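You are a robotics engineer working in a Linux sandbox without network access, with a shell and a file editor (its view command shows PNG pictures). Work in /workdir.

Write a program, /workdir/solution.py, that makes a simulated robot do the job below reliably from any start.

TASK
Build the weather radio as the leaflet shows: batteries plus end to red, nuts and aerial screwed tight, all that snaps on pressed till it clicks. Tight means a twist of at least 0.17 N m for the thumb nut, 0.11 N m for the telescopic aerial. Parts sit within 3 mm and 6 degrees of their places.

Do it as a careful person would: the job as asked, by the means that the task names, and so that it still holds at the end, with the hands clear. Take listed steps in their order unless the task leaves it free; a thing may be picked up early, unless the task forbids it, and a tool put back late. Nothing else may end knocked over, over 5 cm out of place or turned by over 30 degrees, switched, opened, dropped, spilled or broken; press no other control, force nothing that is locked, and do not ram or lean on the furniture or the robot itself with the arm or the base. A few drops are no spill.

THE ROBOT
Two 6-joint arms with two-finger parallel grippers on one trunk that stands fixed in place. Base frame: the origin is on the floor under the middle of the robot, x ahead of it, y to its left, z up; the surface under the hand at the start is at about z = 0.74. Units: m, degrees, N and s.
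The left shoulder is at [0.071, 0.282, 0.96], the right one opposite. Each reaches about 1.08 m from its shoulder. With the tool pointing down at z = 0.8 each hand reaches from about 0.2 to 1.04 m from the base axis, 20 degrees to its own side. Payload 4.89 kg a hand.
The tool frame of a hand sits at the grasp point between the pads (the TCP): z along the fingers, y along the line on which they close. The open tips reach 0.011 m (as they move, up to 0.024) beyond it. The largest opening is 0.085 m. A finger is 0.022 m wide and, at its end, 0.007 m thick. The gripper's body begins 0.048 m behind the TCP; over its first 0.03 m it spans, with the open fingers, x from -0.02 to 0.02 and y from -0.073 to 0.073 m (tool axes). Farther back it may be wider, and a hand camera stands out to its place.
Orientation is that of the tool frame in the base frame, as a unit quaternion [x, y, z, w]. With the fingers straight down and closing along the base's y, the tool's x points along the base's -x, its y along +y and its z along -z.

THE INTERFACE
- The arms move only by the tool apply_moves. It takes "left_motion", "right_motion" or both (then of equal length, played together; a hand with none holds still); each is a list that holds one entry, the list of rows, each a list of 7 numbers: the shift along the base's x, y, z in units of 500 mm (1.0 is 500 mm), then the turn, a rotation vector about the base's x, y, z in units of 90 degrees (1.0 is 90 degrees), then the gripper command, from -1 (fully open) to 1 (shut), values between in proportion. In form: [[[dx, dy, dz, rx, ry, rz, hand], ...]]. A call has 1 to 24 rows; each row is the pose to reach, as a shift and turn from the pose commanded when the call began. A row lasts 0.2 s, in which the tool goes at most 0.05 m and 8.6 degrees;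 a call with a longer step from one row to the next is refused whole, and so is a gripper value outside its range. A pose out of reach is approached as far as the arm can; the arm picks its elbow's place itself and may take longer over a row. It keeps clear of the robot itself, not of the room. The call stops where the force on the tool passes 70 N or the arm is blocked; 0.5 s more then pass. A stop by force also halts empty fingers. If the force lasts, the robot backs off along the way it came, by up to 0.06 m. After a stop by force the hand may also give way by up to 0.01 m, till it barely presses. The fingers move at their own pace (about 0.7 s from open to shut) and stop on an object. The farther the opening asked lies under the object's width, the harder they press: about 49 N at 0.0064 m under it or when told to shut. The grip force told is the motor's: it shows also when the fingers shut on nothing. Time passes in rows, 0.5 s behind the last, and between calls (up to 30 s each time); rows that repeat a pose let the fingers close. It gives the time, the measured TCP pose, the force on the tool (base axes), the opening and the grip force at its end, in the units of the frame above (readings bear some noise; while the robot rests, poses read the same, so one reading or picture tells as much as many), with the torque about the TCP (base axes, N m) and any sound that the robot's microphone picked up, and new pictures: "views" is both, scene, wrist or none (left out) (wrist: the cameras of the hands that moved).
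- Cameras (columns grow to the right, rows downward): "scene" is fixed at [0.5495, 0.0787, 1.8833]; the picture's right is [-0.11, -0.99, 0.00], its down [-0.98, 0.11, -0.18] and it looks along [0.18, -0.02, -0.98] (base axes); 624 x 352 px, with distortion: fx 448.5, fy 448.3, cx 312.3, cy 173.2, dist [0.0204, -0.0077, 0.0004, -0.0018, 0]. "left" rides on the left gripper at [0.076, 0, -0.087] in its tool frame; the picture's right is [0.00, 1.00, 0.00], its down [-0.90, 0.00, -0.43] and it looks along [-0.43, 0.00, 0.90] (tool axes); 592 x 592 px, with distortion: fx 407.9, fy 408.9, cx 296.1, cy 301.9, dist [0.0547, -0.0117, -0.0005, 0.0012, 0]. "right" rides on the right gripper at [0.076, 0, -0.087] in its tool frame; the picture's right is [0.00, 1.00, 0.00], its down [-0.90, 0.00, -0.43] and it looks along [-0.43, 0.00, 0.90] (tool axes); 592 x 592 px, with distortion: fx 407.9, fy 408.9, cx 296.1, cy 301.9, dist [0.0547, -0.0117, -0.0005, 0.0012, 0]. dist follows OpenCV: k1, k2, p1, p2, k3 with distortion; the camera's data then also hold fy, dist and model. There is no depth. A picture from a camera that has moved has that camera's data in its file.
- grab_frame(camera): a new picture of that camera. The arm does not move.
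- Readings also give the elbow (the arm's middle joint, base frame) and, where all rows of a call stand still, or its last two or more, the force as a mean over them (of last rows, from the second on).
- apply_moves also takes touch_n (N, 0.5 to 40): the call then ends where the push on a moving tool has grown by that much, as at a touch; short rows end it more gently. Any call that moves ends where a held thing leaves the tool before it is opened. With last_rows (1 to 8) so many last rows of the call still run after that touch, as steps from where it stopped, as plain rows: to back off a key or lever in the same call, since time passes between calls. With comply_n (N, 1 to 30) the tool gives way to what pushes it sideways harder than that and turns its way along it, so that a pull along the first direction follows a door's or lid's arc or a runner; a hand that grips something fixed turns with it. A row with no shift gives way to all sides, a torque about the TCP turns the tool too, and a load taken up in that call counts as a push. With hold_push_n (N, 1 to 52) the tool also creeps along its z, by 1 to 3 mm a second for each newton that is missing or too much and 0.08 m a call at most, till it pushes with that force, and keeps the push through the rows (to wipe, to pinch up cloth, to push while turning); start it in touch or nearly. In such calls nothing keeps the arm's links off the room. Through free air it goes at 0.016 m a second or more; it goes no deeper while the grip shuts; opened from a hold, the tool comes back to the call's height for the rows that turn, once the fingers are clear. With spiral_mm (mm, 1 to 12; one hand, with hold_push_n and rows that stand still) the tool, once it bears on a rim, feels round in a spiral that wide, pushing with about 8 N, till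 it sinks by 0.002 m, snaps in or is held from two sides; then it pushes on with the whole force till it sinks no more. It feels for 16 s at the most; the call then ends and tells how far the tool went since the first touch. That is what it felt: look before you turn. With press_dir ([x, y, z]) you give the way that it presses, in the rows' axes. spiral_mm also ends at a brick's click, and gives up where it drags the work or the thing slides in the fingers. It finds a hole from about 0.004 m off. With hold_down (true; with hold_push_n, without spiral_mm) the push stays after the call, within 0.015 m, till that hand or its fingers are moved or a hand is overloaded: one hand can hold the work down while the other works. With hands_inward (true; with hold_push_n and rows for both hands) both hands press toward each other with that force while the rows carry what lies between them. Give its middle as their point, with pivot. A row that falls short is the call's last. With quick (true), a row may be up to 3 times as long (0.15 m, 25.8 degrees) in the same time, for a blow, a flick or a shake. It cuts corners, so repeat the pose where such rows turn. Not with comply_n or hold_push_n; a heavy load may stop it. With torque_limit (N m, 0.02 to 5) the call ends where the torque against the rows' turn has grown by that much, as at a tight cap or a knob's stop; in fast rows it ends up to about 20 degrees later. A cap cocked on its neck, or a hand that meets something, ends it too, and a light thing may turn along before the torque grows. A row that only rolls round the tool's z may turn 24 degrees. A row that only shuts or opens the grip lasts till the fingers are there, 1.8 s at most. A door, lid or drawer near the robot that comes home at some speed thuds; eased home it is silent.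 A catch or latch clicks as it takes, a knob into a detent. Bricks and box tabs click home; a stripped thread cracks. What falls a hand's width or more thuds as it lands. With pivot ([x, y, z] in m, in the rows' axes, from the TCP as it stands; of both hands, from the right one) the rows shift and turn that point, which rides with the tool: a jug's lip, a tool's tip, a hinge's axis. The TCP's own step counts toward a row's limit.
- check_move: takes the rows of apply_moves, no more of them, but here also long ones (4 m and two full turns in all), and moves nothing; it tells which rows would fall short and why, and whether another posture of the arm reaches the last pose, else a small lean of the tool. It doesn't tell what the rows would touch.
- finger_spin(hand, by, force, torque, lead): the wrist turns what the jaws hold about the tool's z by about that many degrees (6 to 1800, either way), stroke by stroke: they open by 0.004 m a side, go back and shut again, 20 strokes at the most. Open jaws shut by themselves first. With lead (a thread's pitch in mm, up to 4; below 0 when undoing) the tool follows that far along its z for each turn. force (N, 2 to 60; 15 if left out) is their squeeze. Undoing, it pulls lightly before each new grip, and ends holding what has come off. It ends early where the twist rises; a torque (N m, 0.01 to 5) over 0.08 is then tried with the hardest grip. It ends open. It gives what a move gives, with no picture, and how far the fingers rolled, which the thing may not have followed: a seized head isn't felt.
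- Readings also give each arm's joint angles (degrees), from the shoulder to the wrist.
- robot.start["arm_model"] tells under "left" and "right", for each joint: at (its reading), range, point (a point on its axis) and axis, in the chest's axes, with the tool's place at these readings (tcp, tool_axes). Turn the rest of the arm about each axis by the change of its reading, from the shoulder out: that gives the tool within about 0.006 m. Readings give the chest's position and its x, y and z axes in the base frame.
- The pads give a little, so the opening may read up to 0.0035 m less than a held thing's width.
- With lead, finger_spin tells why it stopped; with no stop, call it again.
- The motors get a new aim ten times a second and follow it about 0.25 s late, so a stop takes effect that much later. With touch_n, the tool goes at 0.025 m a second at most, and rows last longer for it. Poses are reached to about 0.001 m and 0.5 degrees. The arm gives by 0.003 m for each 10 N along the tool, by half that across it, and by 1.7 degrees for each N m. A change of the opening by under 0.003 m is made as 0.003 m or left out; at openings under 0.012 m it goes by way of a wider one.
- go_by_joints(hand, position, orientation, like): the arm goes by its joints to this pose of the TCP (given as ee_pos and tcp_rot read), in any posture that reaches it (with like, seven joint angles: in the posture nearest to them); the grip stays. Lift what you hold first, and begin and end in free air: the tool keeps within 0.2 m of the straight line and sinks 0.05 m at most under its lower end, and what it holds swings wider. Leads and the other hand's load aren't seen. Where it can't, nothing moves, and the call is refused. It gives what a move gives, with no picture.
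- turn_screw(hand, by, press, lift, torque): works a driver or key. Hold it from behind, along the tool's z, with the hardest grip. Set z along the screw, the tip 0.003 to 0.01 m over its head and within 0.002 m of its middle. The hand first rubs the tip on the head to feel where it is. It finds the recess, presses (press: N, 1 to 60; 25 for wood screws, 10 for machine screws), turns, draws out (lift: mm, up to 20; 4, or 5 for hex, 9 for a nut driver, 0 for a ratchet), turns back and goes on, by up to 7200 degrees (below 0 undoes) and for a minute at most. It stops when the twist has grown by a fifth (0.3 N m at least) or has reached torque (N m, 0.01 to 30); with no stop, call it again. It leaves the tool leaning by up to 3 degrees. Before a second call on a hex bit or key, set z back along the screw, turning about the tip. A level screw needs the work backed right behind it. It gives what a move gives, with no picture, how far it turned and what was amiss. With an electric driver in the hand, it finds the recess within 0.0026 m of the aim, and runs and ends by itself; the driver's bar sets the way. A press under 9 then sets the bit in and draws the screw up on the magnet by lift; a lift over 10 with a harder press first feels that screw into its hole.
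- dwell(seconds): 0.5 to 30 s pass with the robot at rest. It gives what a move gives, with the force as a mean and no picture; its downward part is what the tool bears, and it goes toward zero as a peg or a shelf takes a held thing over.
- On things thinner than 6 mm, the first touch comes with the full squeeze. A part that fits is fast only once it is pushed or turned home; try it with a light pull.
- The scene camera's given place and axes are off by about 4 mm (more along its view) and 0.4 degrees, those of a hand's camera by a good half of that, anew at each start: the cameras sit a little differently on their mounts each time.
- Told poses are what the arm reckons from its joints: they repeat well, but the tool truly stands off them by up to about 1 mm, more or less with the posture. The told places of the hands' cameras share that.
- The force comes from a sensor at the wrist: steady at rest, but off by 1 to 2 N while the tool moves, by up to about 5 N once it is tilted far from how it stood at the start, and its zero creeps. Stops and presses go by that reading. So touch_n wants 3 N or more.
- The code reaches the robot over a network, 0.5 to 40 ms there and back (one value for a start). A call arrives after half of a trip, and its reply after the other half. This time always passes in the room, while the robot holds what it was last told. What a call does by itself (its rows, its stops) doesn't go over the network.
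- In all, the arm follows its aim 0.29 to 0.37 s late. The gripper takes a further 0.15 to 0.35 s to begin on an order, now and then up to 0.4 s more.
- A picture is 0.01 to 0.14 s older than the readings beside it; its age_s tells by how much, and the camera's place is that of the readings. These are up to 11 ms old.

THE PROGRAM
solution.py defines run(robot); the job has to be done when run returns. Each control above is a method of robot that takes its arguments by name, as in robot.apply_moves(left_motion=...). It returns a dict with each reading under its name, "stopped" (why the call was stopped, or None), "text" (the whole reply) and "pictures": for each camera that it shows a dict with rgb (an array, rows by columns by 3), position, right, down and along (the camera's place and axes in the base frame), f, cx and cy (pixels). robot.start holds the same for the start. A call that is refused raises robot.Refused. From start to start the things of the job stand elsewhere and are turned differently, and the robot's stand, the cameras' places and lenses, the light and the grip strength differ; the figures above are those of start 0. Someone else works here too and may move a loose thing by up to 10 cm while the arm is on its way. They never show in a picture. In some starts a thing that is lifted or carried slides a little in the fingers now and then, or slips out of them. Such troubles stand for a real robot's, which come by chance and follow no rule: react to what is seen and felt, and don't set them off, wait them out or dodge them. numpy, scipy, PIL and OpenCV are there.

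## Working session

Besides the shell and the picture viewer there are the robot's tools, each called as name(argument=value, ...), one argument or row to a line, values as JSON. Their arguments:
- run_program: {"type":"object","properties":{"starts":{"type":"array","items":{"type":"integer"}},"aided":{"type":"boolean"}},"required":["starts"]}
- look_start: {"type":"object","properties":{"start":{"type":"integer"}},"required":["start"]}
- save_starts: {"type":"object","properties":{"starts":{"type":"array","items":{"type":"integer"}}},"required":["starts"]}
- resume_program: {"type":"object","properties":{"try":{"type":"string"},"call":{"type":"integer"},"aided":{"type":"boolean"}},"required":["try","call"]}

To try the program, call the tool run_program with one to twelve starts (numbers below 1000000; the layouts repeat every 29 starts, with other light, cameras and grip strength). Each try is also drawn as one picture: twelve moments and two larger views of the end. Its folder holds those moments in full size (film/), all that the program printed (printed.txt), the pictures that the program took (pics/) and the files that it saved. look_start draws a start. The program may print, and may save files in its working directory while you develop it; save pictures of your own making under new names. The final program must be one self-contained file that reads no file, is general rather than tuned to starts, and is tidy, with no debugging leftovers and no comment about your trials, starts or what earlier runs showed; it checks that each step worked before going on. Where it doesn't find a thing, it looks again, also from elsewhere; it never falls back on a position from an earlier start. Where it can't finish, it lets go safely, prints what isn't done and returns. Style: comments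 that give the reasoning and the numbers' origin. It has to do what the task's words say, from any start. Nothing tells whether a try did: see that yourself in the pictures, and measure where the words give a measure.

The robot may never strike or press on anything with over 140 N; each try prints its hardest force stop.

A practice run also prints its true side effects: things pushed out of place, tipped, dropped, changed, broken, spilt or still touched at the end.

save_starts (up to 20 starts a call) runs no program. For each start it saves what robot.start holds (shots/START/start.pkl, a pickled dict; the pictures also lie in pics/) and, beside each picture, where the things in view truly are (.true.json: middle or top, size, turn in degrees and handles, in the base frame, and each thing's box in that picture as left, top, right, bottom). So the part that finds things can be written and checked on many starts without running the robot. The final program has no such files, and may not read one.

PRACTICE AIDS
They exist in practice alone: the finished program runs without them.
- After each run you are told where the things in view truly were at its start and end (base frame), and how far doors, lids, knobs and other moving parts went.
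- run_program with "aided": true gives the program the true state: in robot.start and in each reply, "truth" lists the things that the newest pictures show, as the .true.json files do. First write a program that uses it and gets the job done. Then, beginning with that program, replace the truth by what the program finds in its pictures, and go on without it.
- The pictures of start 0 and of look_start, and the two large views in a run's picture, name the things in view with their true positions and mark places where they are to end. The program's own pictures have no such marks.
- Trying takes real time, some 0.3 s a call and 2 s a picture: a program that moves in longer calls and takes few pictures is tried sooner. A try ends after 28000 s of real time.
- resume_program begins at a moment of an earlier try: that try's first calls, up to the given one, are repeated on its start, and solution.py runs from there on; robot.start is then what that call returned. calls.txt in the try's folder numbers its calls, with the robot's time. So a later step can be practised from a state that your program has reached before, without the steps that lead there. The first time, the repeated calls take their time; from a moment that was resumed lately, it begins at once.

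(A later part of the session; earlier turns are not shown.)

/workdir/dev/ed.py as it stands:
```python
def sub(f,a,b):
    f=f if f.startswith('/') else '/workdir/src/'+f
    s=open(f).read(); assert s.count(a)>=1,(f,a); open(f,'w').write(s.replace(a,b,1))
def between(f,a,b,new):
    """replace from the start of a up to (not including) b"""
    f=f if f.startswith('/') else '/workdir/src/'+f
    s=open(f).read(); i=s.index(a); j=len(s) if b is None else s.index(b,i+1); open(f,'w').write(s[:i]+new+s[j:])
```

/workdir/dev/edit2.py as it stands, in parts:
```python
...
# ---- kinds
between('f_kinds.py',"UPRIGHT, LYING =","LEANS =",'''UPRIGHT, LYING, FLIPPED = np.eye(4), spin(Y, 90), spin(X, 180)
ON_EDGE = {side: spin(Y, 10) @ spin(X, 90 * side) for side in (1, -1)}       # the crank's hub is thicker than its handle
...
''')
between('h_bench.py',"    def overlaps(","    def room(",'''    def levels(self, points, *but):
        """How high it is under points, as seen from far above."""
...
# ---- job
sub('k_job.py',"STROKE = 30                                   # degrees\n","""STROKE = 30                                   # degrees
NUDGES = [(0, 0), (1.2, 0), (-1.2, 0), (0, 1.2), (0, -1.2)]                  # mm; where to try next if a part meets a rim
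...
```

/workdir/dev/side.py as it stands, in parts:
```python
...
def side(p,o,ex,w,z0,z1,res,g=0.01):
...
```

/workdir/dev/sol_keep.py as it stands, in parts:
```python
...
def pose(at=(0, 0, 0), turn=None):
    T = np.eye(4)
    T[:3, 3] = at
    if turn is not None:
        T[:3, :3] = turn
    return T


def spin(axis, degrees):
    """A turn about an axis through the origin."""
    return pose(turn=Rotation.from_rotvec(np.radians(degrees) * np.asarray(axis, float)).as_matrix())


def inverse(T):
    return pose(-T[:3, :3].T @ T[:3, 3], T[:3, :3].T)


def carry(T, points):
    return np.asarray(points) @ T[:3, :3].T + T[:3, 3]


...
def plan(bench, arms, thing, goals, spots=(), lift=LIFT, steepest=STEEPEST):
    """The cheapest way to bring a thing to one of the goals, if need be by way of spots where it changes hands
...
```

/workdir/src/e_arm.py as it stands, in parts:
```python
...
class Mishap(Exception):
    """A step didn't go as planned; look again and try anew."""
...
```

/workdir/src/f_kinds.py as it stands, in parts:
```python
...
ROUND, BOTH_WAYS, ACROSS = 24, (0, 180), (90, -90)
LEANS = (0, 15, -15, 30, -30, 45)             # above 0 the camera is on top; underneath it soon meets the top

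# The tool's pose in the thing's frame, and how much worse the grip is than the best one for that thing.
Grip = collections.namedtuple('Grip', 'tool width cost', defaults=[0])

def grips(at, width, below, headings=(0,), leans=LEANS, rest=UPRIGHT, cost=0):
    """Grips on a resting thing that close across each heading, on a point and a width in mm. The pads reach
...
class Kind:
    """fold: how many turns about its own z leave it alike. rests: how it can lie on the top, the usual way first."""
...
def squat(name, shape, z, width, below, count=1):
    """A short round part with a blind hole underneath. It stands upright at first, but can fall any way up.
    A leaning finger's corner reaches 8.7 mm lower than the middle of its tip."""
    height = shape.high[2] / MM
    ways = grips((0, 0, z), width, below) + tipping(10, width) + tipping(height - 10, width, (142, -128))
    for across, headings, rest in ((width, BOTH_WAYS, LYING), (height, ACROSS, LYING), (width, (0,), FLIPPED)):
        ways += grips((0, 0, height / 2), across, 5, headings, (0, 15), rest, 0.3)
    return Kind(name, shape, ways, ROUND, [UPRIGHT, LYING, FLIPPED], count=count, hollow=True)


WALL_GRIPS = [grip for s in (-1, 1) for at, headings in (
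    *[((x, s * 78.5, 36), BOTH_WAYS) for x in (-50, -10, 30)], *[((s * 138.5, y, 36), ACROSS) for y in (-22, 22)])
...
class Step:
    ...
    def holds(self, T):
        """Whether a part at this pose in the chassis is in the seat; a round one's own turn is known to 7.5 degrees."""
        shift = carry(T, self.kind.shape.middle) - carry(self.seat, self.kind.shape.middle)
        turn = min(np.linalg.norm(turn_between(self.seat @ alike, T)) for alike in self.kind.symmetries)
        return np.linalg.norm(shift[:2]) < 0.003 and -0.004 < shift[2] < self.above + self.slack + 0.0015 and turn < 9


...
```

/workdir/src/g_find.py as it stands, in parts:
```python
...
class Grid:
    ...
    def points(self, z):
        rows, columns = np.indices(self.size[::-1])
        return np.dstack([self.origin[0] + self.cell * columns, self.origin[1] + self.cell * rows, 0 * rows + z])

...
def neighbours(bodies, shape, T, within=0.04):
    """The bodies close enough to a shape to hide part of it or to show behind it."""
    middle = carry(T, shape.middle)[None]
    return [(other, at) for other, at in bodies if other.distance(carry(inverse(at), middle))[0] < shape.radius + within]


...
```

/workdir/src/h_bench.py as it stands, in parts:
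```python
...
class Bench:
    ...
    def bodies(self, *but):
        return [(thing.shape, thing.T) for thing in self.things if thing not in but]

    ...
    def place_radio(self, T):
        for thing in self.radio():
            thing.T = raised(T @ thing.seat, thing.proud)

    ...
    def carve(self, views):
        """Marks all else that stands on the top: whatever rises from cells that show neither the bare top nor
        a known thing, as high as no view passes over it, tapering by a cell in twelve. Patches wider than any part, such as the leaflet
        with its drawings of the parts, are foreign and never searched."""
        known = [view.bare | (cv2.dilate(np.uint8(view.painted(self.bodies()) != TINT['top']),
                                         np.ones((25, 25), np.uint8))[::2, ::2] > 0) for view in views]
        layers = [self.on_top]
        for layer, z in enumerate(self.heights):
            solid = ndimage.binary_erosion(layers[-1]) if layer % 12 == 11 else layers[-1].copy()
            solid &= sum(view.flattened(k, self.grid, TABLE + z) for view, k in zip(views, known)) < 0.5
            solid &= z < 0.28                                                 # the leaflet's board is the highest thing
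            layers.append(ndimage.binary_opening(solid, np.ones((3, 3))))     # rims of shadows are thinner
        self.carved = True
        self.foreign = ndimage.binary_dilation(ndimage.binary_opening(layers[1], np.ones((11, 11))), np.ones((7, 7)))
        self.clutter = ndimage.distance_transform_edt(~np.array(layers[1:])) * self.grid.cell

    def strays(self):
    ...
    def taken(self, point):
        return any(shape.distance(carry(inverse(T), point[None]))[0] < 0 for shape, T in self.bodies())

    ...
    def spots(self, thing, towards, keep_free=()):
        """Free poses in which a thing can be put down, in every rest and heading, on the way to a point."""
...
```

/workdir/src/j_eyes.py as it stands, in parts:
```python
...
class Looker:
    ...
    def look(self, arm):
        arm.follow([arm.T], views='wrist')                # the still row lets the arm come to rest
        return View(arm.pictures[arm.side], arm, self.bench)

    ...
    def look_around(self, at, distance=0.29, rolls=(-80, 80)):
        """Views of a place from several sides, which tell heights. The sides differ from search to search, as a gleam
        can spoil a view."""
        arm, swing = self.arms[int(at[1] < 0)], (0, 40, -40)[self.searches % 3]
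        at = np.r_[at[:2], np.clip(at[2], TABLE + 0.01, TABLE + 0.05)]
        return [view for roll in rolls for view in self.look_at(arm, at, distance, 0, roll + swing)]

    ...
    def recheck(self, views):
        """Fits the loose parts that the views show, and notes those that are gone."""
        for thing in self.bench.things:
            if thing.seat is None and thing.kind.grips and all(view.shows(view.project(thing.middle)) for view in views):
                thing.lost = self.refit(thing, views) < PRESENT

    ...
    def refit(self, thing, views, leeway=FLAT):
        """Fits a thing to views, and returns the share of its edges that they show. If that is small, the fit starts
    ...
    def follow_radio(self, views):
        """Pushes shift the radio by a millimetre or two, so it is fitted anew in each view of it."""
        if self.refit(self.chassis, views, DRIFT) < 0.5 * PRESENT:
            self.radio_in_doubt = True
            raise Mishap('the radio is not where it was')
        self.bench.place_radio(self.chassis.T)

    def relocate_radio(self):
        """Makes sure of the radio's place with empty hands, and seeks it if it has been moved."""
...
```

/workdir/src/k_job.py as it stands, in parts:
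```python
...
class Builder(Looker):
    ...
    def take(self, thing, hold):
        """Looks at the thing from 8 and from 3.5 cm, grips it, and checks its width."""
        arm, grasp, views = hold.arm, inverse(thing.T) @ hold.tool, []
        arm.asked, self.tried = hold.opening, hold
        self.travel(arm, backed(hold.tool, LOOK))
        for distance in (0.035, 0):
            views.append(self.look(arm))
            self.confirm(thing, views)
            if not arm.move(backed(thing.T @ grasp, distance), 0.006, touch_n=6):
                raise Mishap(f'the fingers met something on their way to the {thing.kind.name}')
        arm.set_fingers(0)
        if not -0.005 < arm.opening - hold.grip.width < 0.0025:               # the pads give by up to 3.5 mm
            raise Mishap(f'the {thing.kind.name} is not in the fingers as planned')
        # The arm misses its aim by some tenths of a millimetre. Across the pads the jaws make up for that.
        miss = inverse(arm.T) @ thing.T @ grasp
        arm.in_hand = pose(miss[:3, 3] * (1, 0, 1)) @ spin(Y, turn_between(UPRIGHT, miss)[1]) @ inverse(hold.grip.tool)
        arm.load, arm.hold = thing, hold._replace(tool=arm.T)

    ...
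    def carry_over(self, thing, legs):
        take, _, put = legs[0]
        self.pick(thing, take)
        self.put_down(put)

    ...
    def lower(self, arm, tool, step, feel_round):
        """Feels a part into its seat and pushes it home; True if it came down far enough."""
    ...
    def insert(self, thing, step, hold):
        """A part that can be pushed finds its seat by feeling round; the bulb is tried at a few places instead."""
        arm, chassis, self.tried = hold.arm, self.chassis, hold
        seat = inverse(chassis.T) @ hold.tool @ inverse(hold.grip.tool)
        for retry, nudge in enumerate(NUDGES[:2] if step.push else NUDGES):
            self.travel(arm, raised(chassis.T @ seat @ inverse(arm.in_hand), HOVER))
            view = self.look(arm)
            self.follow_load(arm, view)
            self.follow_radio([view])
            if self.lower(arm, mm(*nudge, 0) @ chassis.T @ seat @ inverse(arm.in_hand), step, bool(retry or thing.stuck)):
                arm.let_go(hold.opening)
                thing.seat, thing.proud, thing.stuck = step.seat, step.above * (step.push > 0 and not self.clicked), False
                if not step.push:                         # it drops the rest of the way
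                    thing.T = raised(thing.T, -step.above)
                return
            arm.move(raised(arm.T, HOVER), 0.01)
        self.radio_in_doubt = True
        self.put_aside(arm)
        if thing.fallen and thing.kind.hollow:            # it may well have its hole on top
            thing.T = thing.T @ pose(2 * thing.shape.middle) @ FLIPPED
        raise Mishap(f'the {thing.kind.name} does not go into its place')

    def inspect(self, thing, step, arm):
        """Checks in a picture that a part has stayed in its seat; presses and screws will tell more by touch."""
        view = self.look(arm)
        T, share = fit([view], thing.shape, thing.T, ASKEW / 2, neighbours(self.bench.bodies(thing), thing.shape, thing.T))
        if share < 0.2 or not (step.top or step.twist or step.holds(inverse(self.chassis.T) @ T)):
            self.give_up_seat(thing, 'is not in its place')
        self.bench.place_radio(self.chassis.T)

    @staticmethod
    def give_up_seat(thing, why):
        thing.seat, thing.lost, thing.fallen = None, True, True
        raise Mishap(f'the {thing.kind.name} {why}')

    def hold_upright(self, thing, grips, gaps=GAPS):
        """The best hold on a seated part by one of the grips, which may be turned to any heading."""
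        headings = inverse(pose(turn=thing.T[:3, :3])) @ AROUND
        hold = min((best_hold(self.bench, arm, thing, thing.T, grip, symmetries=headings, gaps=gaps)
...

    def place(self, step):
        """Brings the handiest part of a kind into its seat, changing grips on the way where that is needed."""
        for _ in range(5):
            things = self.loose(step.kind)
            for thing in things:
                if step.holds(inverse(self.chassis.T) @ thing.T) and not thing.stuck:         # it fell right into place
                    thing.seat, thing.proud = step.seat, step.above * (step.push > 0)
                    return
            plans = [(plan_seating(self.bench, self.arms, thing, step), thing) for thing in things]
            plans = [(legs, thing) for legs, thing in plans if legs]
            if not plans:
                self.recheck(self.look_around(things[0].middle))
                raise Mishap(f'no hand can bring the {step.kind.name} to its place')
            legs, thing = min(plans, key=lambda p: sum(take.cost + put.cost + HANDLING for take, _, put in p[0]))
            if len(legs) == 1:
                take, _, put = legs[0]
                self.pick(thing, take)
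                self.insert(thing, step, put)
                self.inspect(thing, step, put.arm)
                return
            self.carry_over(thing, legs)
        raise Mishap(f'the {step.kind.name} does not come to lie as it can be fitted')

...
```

View /workdir/dev/m.png

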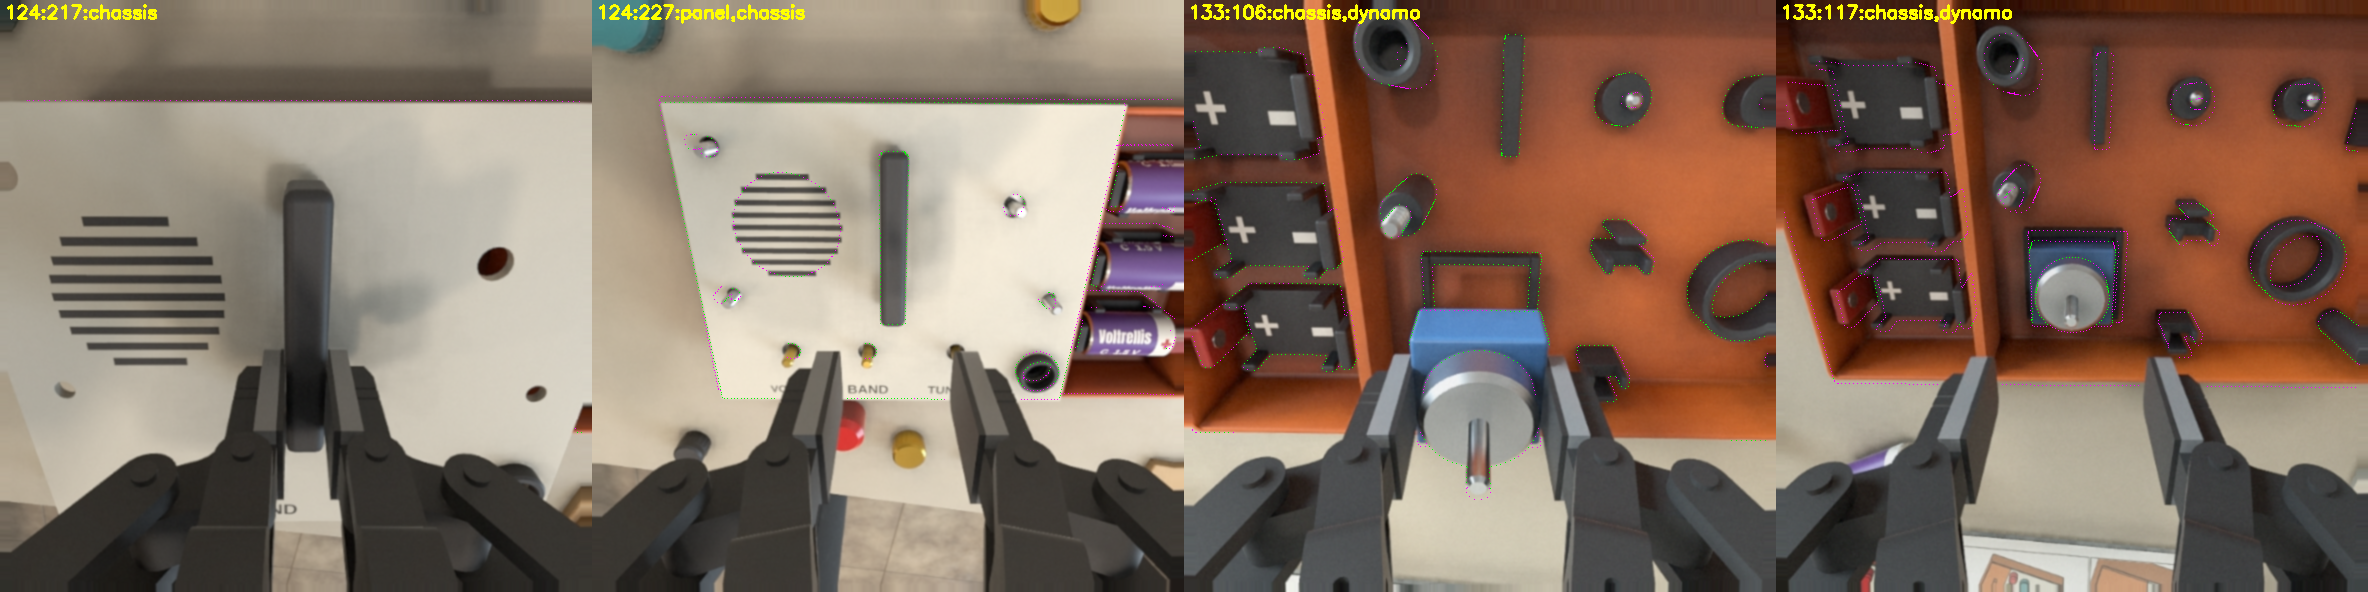

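```bash
cd /workdir/dev; export OPENBLAS_NUM_THREADS=1; python - <<'E'
from ed import *
sub('f_kinds.py',"LEANS = (0, 15, -15, 30, -30, 45)     ","LEANS = (0, 15, -15, 30, -30, 45, -42)")
sub('f_kinds.py',"ways += grips((0, 0, height / 2), across, 5, headings, (0, 15), rest, 0.3)","ways += grips((0, 0, height / 2), across, 5, headings, (0, 15, 30, -30), rest, 0.3)")
sub('f_kinds.py',"""# The tool's pose in the thing's frame, and how much worse the grip is than the best one for that thing.
Grip = collections.namedtuple('Grip', 'tool width cost', defaults=[0])""","""# The tool's pose in the thing's frame, how much worse the grip is than the best one for that thing, and by how much
# the opening may read less than the width; the pads give by up to 3.5 mm.
Grip = collections.namedtuple('Grip', 'tool width cost play', defaults=[0, 0.005])""")
sub('f_kinds.py',"WALL_GRIPS =",'''def lump(thing):
    """A small thing as a kind that is taken by its middle from any side. It may turn as the jaws shut,
    so such grips serve to get it out of a corner, but not to fit it."""
    shape, rest, ways = thing.shape, pose(turn=thing.T[:3, :3]), []
    for heading in range(0, 360, 15):
        turned = spin(Z, -heading) @ rest
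        x, y, z = carry(turned, shape.wire - shape.middle).T / MM
        y = y[np.abs(x) < 11]                             # what comes between the pads
        at = shape.middle / MM + (y.min() + y.max()) / 2 * turned[1, :3]
        ways += grips(at, min(np.ptp(y), 80), min(4, -z.min() - 2), (heading,), rest=rest)
    widest = min(0.07, 1.5 * min(grip.width for grip in ways))
    return Kind(thing.kind.name, shape, [g._replace(play=0.45 * g.width) for g in ways if g.width < widest], rests=[rest])


WALL_GRIPS =''')
sub('k_job.py',"        if not -0.005 < arm.opening - hold.grip.width < 0.0025:               # the pads give by up to 3.5 mm\n","        if not -hold.grip.play < arm.opening - hold.grip.width < 0.0025:\n")
sub('h_bench.py',"""        self.clutter = ndimage.distance_transform_edt(~np.array(layers[1:])) * self.grid.cell
""","""        # The leaflet stands behind the kit and leans back by 30 degrees, but no view passes over it.
        leaflet = self.foreign & layers[1] & (np.abs(self.grid.points(0)[..., 1]) < 0.45)
        before = leaflet & (self.grid.cell * (leaflet.cumsum(1) - 1) <= 0.5 * self.heights[:, None, None])
        self.clutter = ndimage.distance_transform_edt(~np.array(layers[1:]) | before) * self.grid.cell
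""")
sub('k_job.py',"""            self.follow_radio([view])
            if self.lower(""","""            if thing.kind.name != 'panel':                # it hides the chassis
                self.follow_radio([view])
            if self.lower(""")
between('k_job.py',"    def inspect(","    @staticmethod",'''    def shows_seated(self, views, thing, step):
        """Feeling round can drag the radio along, so that is fitted first. Presses and screws will tell more by touch."""
        bench, chassis = self.bench, self.chassis
        if self.refit(chassis, views, DRIFT) >= PRESENT:
            bench.place_radio(chassis.T, thing)
        T, share = fit(views, thing.shape, thing.T, ASKEW / 2, neighbours(bench.bodies(thing), thing.shape, thing.T))
        return share > 0.2 and (step.top or step.twist or step.holds(inverse(chassis.T) @ T))

    def inspect(self, thing, step, arm):
        """Checks that a part has stayed in its seat; if one picture leaves a doubt, it is looked at from two sides."""
        if not self.shows_seated([self.look(arm)], thing, step):
            self.relocate_radio(thing)
            if not self.shows_seated(self.look_around(thing.middle, 0.24), thing, step):
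                self.give_up_seat(thing, 'is not in its place')
        self.bench.place_radio(self.chassis.T)

''')
E
grep -n "place_radio\|relocate_radio" ../src/*.py
```

```text
../src/h_bench.py:38:    def place_radio(self, T):
../src/j_eyes.py:203:        self.bench.place_radio(self.chassis.T)
../src/j_eyes.py:205:    def relocate_radio(self):
../src/j_eyes.py:217:        bench.place_radio(chassis.T)
../src/k_job.py:148:            bench.place_radio(chassis.T, thing)
../src/k_job.py:155:            self.relocate_radio(thing)
../src/k_job.py:158:        self.bench.place_radio(self.chassis.T)
../src/k_job.py:251:        self.bench.place_radio(self.chassis.T)
../src/k_job.py:307:            self.relocate_radio()
```

```bash
cd /workdir/dev; export OPENBLAS_NUM_THREADS=1; python - <<'E'
from ed import *
between('k_job.py',"    def shows_seated(","    @staticmethod",'''    def inspect(self, thing, step, arm):
        """Checks that a part has stayed in its seat; presses and screws will tell more by touch. Feeling round
        can drag the radio along, so that is fitted too. If one picture leaves a doubt, two more are taken."""
        def seated(views):
            if len(views) > 1 or thing.kind.name != 'panel':
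                self.refit(self.chassis, views, DRIFT)
            near = neighbours(self.bench.bodies(thing), thing.shape, thing.T)
            T, share = fit(views, thing.shape, thing.T, ASKEW / 2, near)
            return share > 0.2 and (step.top or step.twist or step.holds(inverse(self.chassis.T) @ T))

        if not (seated([self.look(arm)]) or seated(self.look_around(thing.middle))):
            self.give_up_seat(thing, 'is not in its place')
        self.bench.place_radio(self.chassis.T)

''')
sub('k_job.py',"""            if not plans:
                self.recheck(self.look_around(things[0].middle))
                raise Mishap(f'no hand can bring the {step.kind.name} to its place')
""","""            if not plans:
                self.free(things[0])
                continue
""")
sub('k_job.py',"    def place(self, step):",'''    def free(self, thing):
        """Gets a part out of a corner where no proper grip has room: takes it anyhow, or clears a neighbour away."""
        bench = self.bench
        near = [other for other in bench.things if other.kind.grips and other.seat is None and other is not thing
                and np.linalg.norm(other.middle - thing.middle) < other.shape.radius + 0.06]
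        for loose in [thing] + sorted(near, key=lambda other: np.linalg.norm(other.middle - thing.middle)):
            for kind in (loose.kind, lump(loose)):
                around = [(BALL, pose(thing.middle))]
                legs = plan(bench, self.arms, loose, bench.spots(loose, loose.middle, around, kind), kind=kind)
                if legs:
                    return self.carry_over(loose, legs)
        self.recheck(self.look_around(thing.middle))
        raise Mishap(f'no hand can bring the {thing.kind.name} to its place')

    def place(self, step):''')
E
sed -n '/def spots/,$p' ../src/h_bench.py
```

```text
    def spots(self, thing, towards, keep_free=()):
        """Free poses in which a thing can be put down, in every rest and heading, on the way to a point."""
        room = np.float32(self.floor_room(self.bodies(thing) + list(keep_free)))
        points, found = self.grid.points(TABLE), []
        detour = sum(np.linalg.norm(points - end, axis=2) for end in (thing.middle, towards))
        detour += 3 * np.maximum(points[..., 0] - 0.78, 0)                   # leaning grips need reach to spare
        n = int(thing.shape.radius / self.grid.cell) + 1
        row, column = np.array(room.shape) // 2
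        for rest in thing.kind.rests:
            for heading in thing.kind.headings(rest, 30):
                turned = spin(Z, heading) @ rest
                cells = self.footprint([(thing.shape, pose(points[row, column]) @ turned)])
                around = cv2.erode(room, np.uint8(cells[row - n:row + n + 1, column - n:column + n + 1]))
                merit = np.where(around > 0.016, np.minimum(around, 0.05) - 0.06 * detour, -9.0)
                for _ in range(4):
                    best = np.unravel_index(merit.argmax(), merit.shape)
                    if merit[best] > -9:
                        found.append(pose(points[best]) @ turned)
                    merit[np.linalg.norm(points - points[best], axis=2) < 0.12] = -9
        return found
```

```bash
cd /workdir; ls; ls src dev; wc -l src/*; diff -r src dev/src_bak2 | head -300
```

```text
dev
pics
runs
shots
solution.py
src
start0
dev:
G0.pkl
L.sh
M0.pkl
M1.pkl
R.py
S.sh
a1.py
a2.py
ba.py
ba2.py
base.py
ch.pkl
crop.py
data.py
e1.py
e10.py
e2.py
e3.py
e4.py
e5.py
e6.py
e7.py
e8.py
e9.py
ed.py
edit1.py
edit2.py
edit3.py
geo.py
lib.py
m.png
m1.png
mk.py
mont.py
mos.py
ortho.py
p1.py
p2.py
p3.py
p4.py
p5.py
p6.py
q1.py
q2.py
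q3.py
q4.py
q5.py
q6.py
q7.py
q8.py
q9.py
s1.py
s2.py
s3.py
s4.py
s5.py
s6.py
s7.py
s8.py
shapes0.py
side.py
sol_keep.py
src_bak1
src_bak2
stats.py
t1.py
t2.py
t3.py
t4.py
t5.py
t6.py
tail.py
truth.pkl
v.py
x.py
z1.py
z2.py
z3.py
z4.py
z5.py
z6.py
z7.py

src:
a_head.py
b_shape.py
c_view.py
d_parts.py
e_arm.py
f_kinds.py
g_find.py
h_bench.py
i_plan.py
j_eyes.py
k_job.py
    72 src/a_head.py
   132 src/b_shape.py
   239 src/c_view.py
    63 src/d_parts.py
   188 src/e_arm.py
   159 src/f_kinds.py
   124 src/g_find.py
   134 src/h_bench.py
   164 src/i_plan.py
   249 src/j_eyes.py
   353 src/k_job.py
  1877 total
diff -r src/f_kinds.py dev/src_bak2/f_kinds.py
11c11
< LEANS = (0, 15, -15, 30, -30, 45, -42)        # above 0 the camera is on top; underneath it soon meets the top
---
> LEANS = (0, 15, -15, 30, -30, 45)             # above 0 the camera is on top; underneath it soon meets the top
13,15c13,14
< # The tool's pose in the thing's frame, how much worse the grip is than the best one for that thing, and by how much
< # the opening may read less than the width; the pads give by up to 3.5 mm.
< Grip = collections.namedtuple('Grip', 'tool width cost play', defaults=[0, 0.005])
---
> # The tool's pose in the thing's frame, and how much worse the grip is than the best one for that thing.
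> Grip = collections.namedtuple('Grip', 'tool width cost', defaults=[0])
58c57
<         ways += grips((0, 0, height / 2), across, 5, headings, (0, 15, 30, -30), rest, 0.3)
---
>         ways += grips((0, 0, height / 2), across, 5, headings, (0, 15), rest, 0.3)
60,73d58
< 
< 
< def lump(thing):
<     """A small thing as a kind that is taken by its middle from any side. It may turn as the jaws shut,
<     so such grips serve to get it out of a corner, but not to fit it."""
<     shape, rest, ways = thing.shape, pose(turn=thing.T[:3, :3]), []
<     for heading in range(0, 360, 15):
<         turned = spin(Z, -heading) @ rest
<         x, y, z = carry(turned, shape.wire - shape.middle).T / MM
<         y = y[np.abs(x) < 11]                             # what comes between the pads
<         at = shape.middle / MM + (y.min() + y.max()) / 2 * turned[1, :3]
<         ways += grips(at, min(np.ptp(y), 80), min(4, -z.min() - 2), (heading,), rest=rest)
<     widest = min(0.07, 1.5 * min(grip.width for grip in ways))
<     return Kind(thing.kind.name, shape, [g._replace(play=0.45 * g.width) for g in ways if g.width < widest], rests=[rest])
diff -r src/h_bench.py dev/src_bak2/h_bench.py
62,65c62
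<         # The leaflet stands behind the kit and leans back by 30 degrees, but no view passes over it.
<         leaflet = self.foreign & layers[1] & (np.abs(self.grid.points(0)[..., 1]) < 0.45)
<         before = leaflet & (self.grid.cell * (leaflet.cumsum(1) - 1) <= 0.5 * self.heights[:, None, None])
<         self.clutter = ndimage.distance_transform_edt(~np.array(layers[1:]) | before) * self.grid.cell
---
>         self.clutter = ndimage.distance_transform_edt(~np.array(layers[1:])) * self.grid.cell
diff -r src/k_job.py dev/src_bak2/k_job.py
33c33
<         if not -hold.grip.play < arm.opening - hold.grip.width < 0.0025:
---
>         if not -0.005 < arm.opening - hold.grip.width < 0.0025:               # the pads give by up to 3.5 mm
129,130c129
<             if thing.kind.name != 'panel':                # it hides the chassis
<                 self.follow_radio([view])
---
>             self.follow_radio([view])
145,154c144,147
<         """Checks that a part has stayed in its seat; presses and screws will tell more by touch. Feeling round
<         can drag the radio along, so that is fitted too. If one picture leaves a doubt, two more are taken."""
<         def seated(views):
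<             if len(views) > 1 or thing.kind.name != 'panel':
<                 self.refit(self.chassis, views, DRIFT)
<             near = neighbours(self.bench.bodies(thing), thing.shape, thing.T)
<             T, share = fit(views, thing.shape, thing.T, ASKEW / 2, near)
<             return share > 0.2 and (step.top or step.twist or step.holds(inverse(self.chassis.T) @ T))
< 
<         if not (seated([self.look(arm)]) or seated(self.look_around(thing.middle))):
---
>         """Checks in a picture that a part has stayed in its seat; presses and screws will tell more by touch."""
>         view = self.look(arm)
>         T, share = fit([view], thing.shape, thing.T, ASKEW / 2, neighbours(self.bench.bodies(thing), thing.shape, thing.T))
>         if share < 0.2 or not (step.top or step.twist or step.holds(inverse(self.chassis.T) @ T)):
255,268d247
<     def free(self, thing):
<         """Gets a part out of a corner where no proper grip has room: takes it anyhow, or clears a neighbour away."""
<         bench = self.bench
<         near = [other for other in bench.things if other.kind.grips and other.seat is None and other is not thing
<                 and np.linalg.norm(other.middle - thing.middle) < other.shape.radius + 0.06]
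<         for loose in [thing] + sorted(near, key=lambda other: np.linalg.norm(other.middle - thing.middle)):
<             for kind in (loose.kind, lump(loose)):
<                 around = [(BALL, pose(thing.middle))]
<                 legs = plan(bench, self.arms, loose, bench.spots(loose, loose.middle, around, kind), kind=kind)
<                 if legs:
<                     return self.carry_over(loose, legs)
<         self.recheck(self.look_around(thing.middle))
<         raise Mishap(f'no hand can bring the {thing.kind.name} to its place')
< 
280,281c259,260
<                 self.free(things[0])
<                 continue
---
>                 self.recheck(self.look_around(things[0].middle))
>                 raise Mishap(f'no hand can bring the {step.kind.name} to its place')
```

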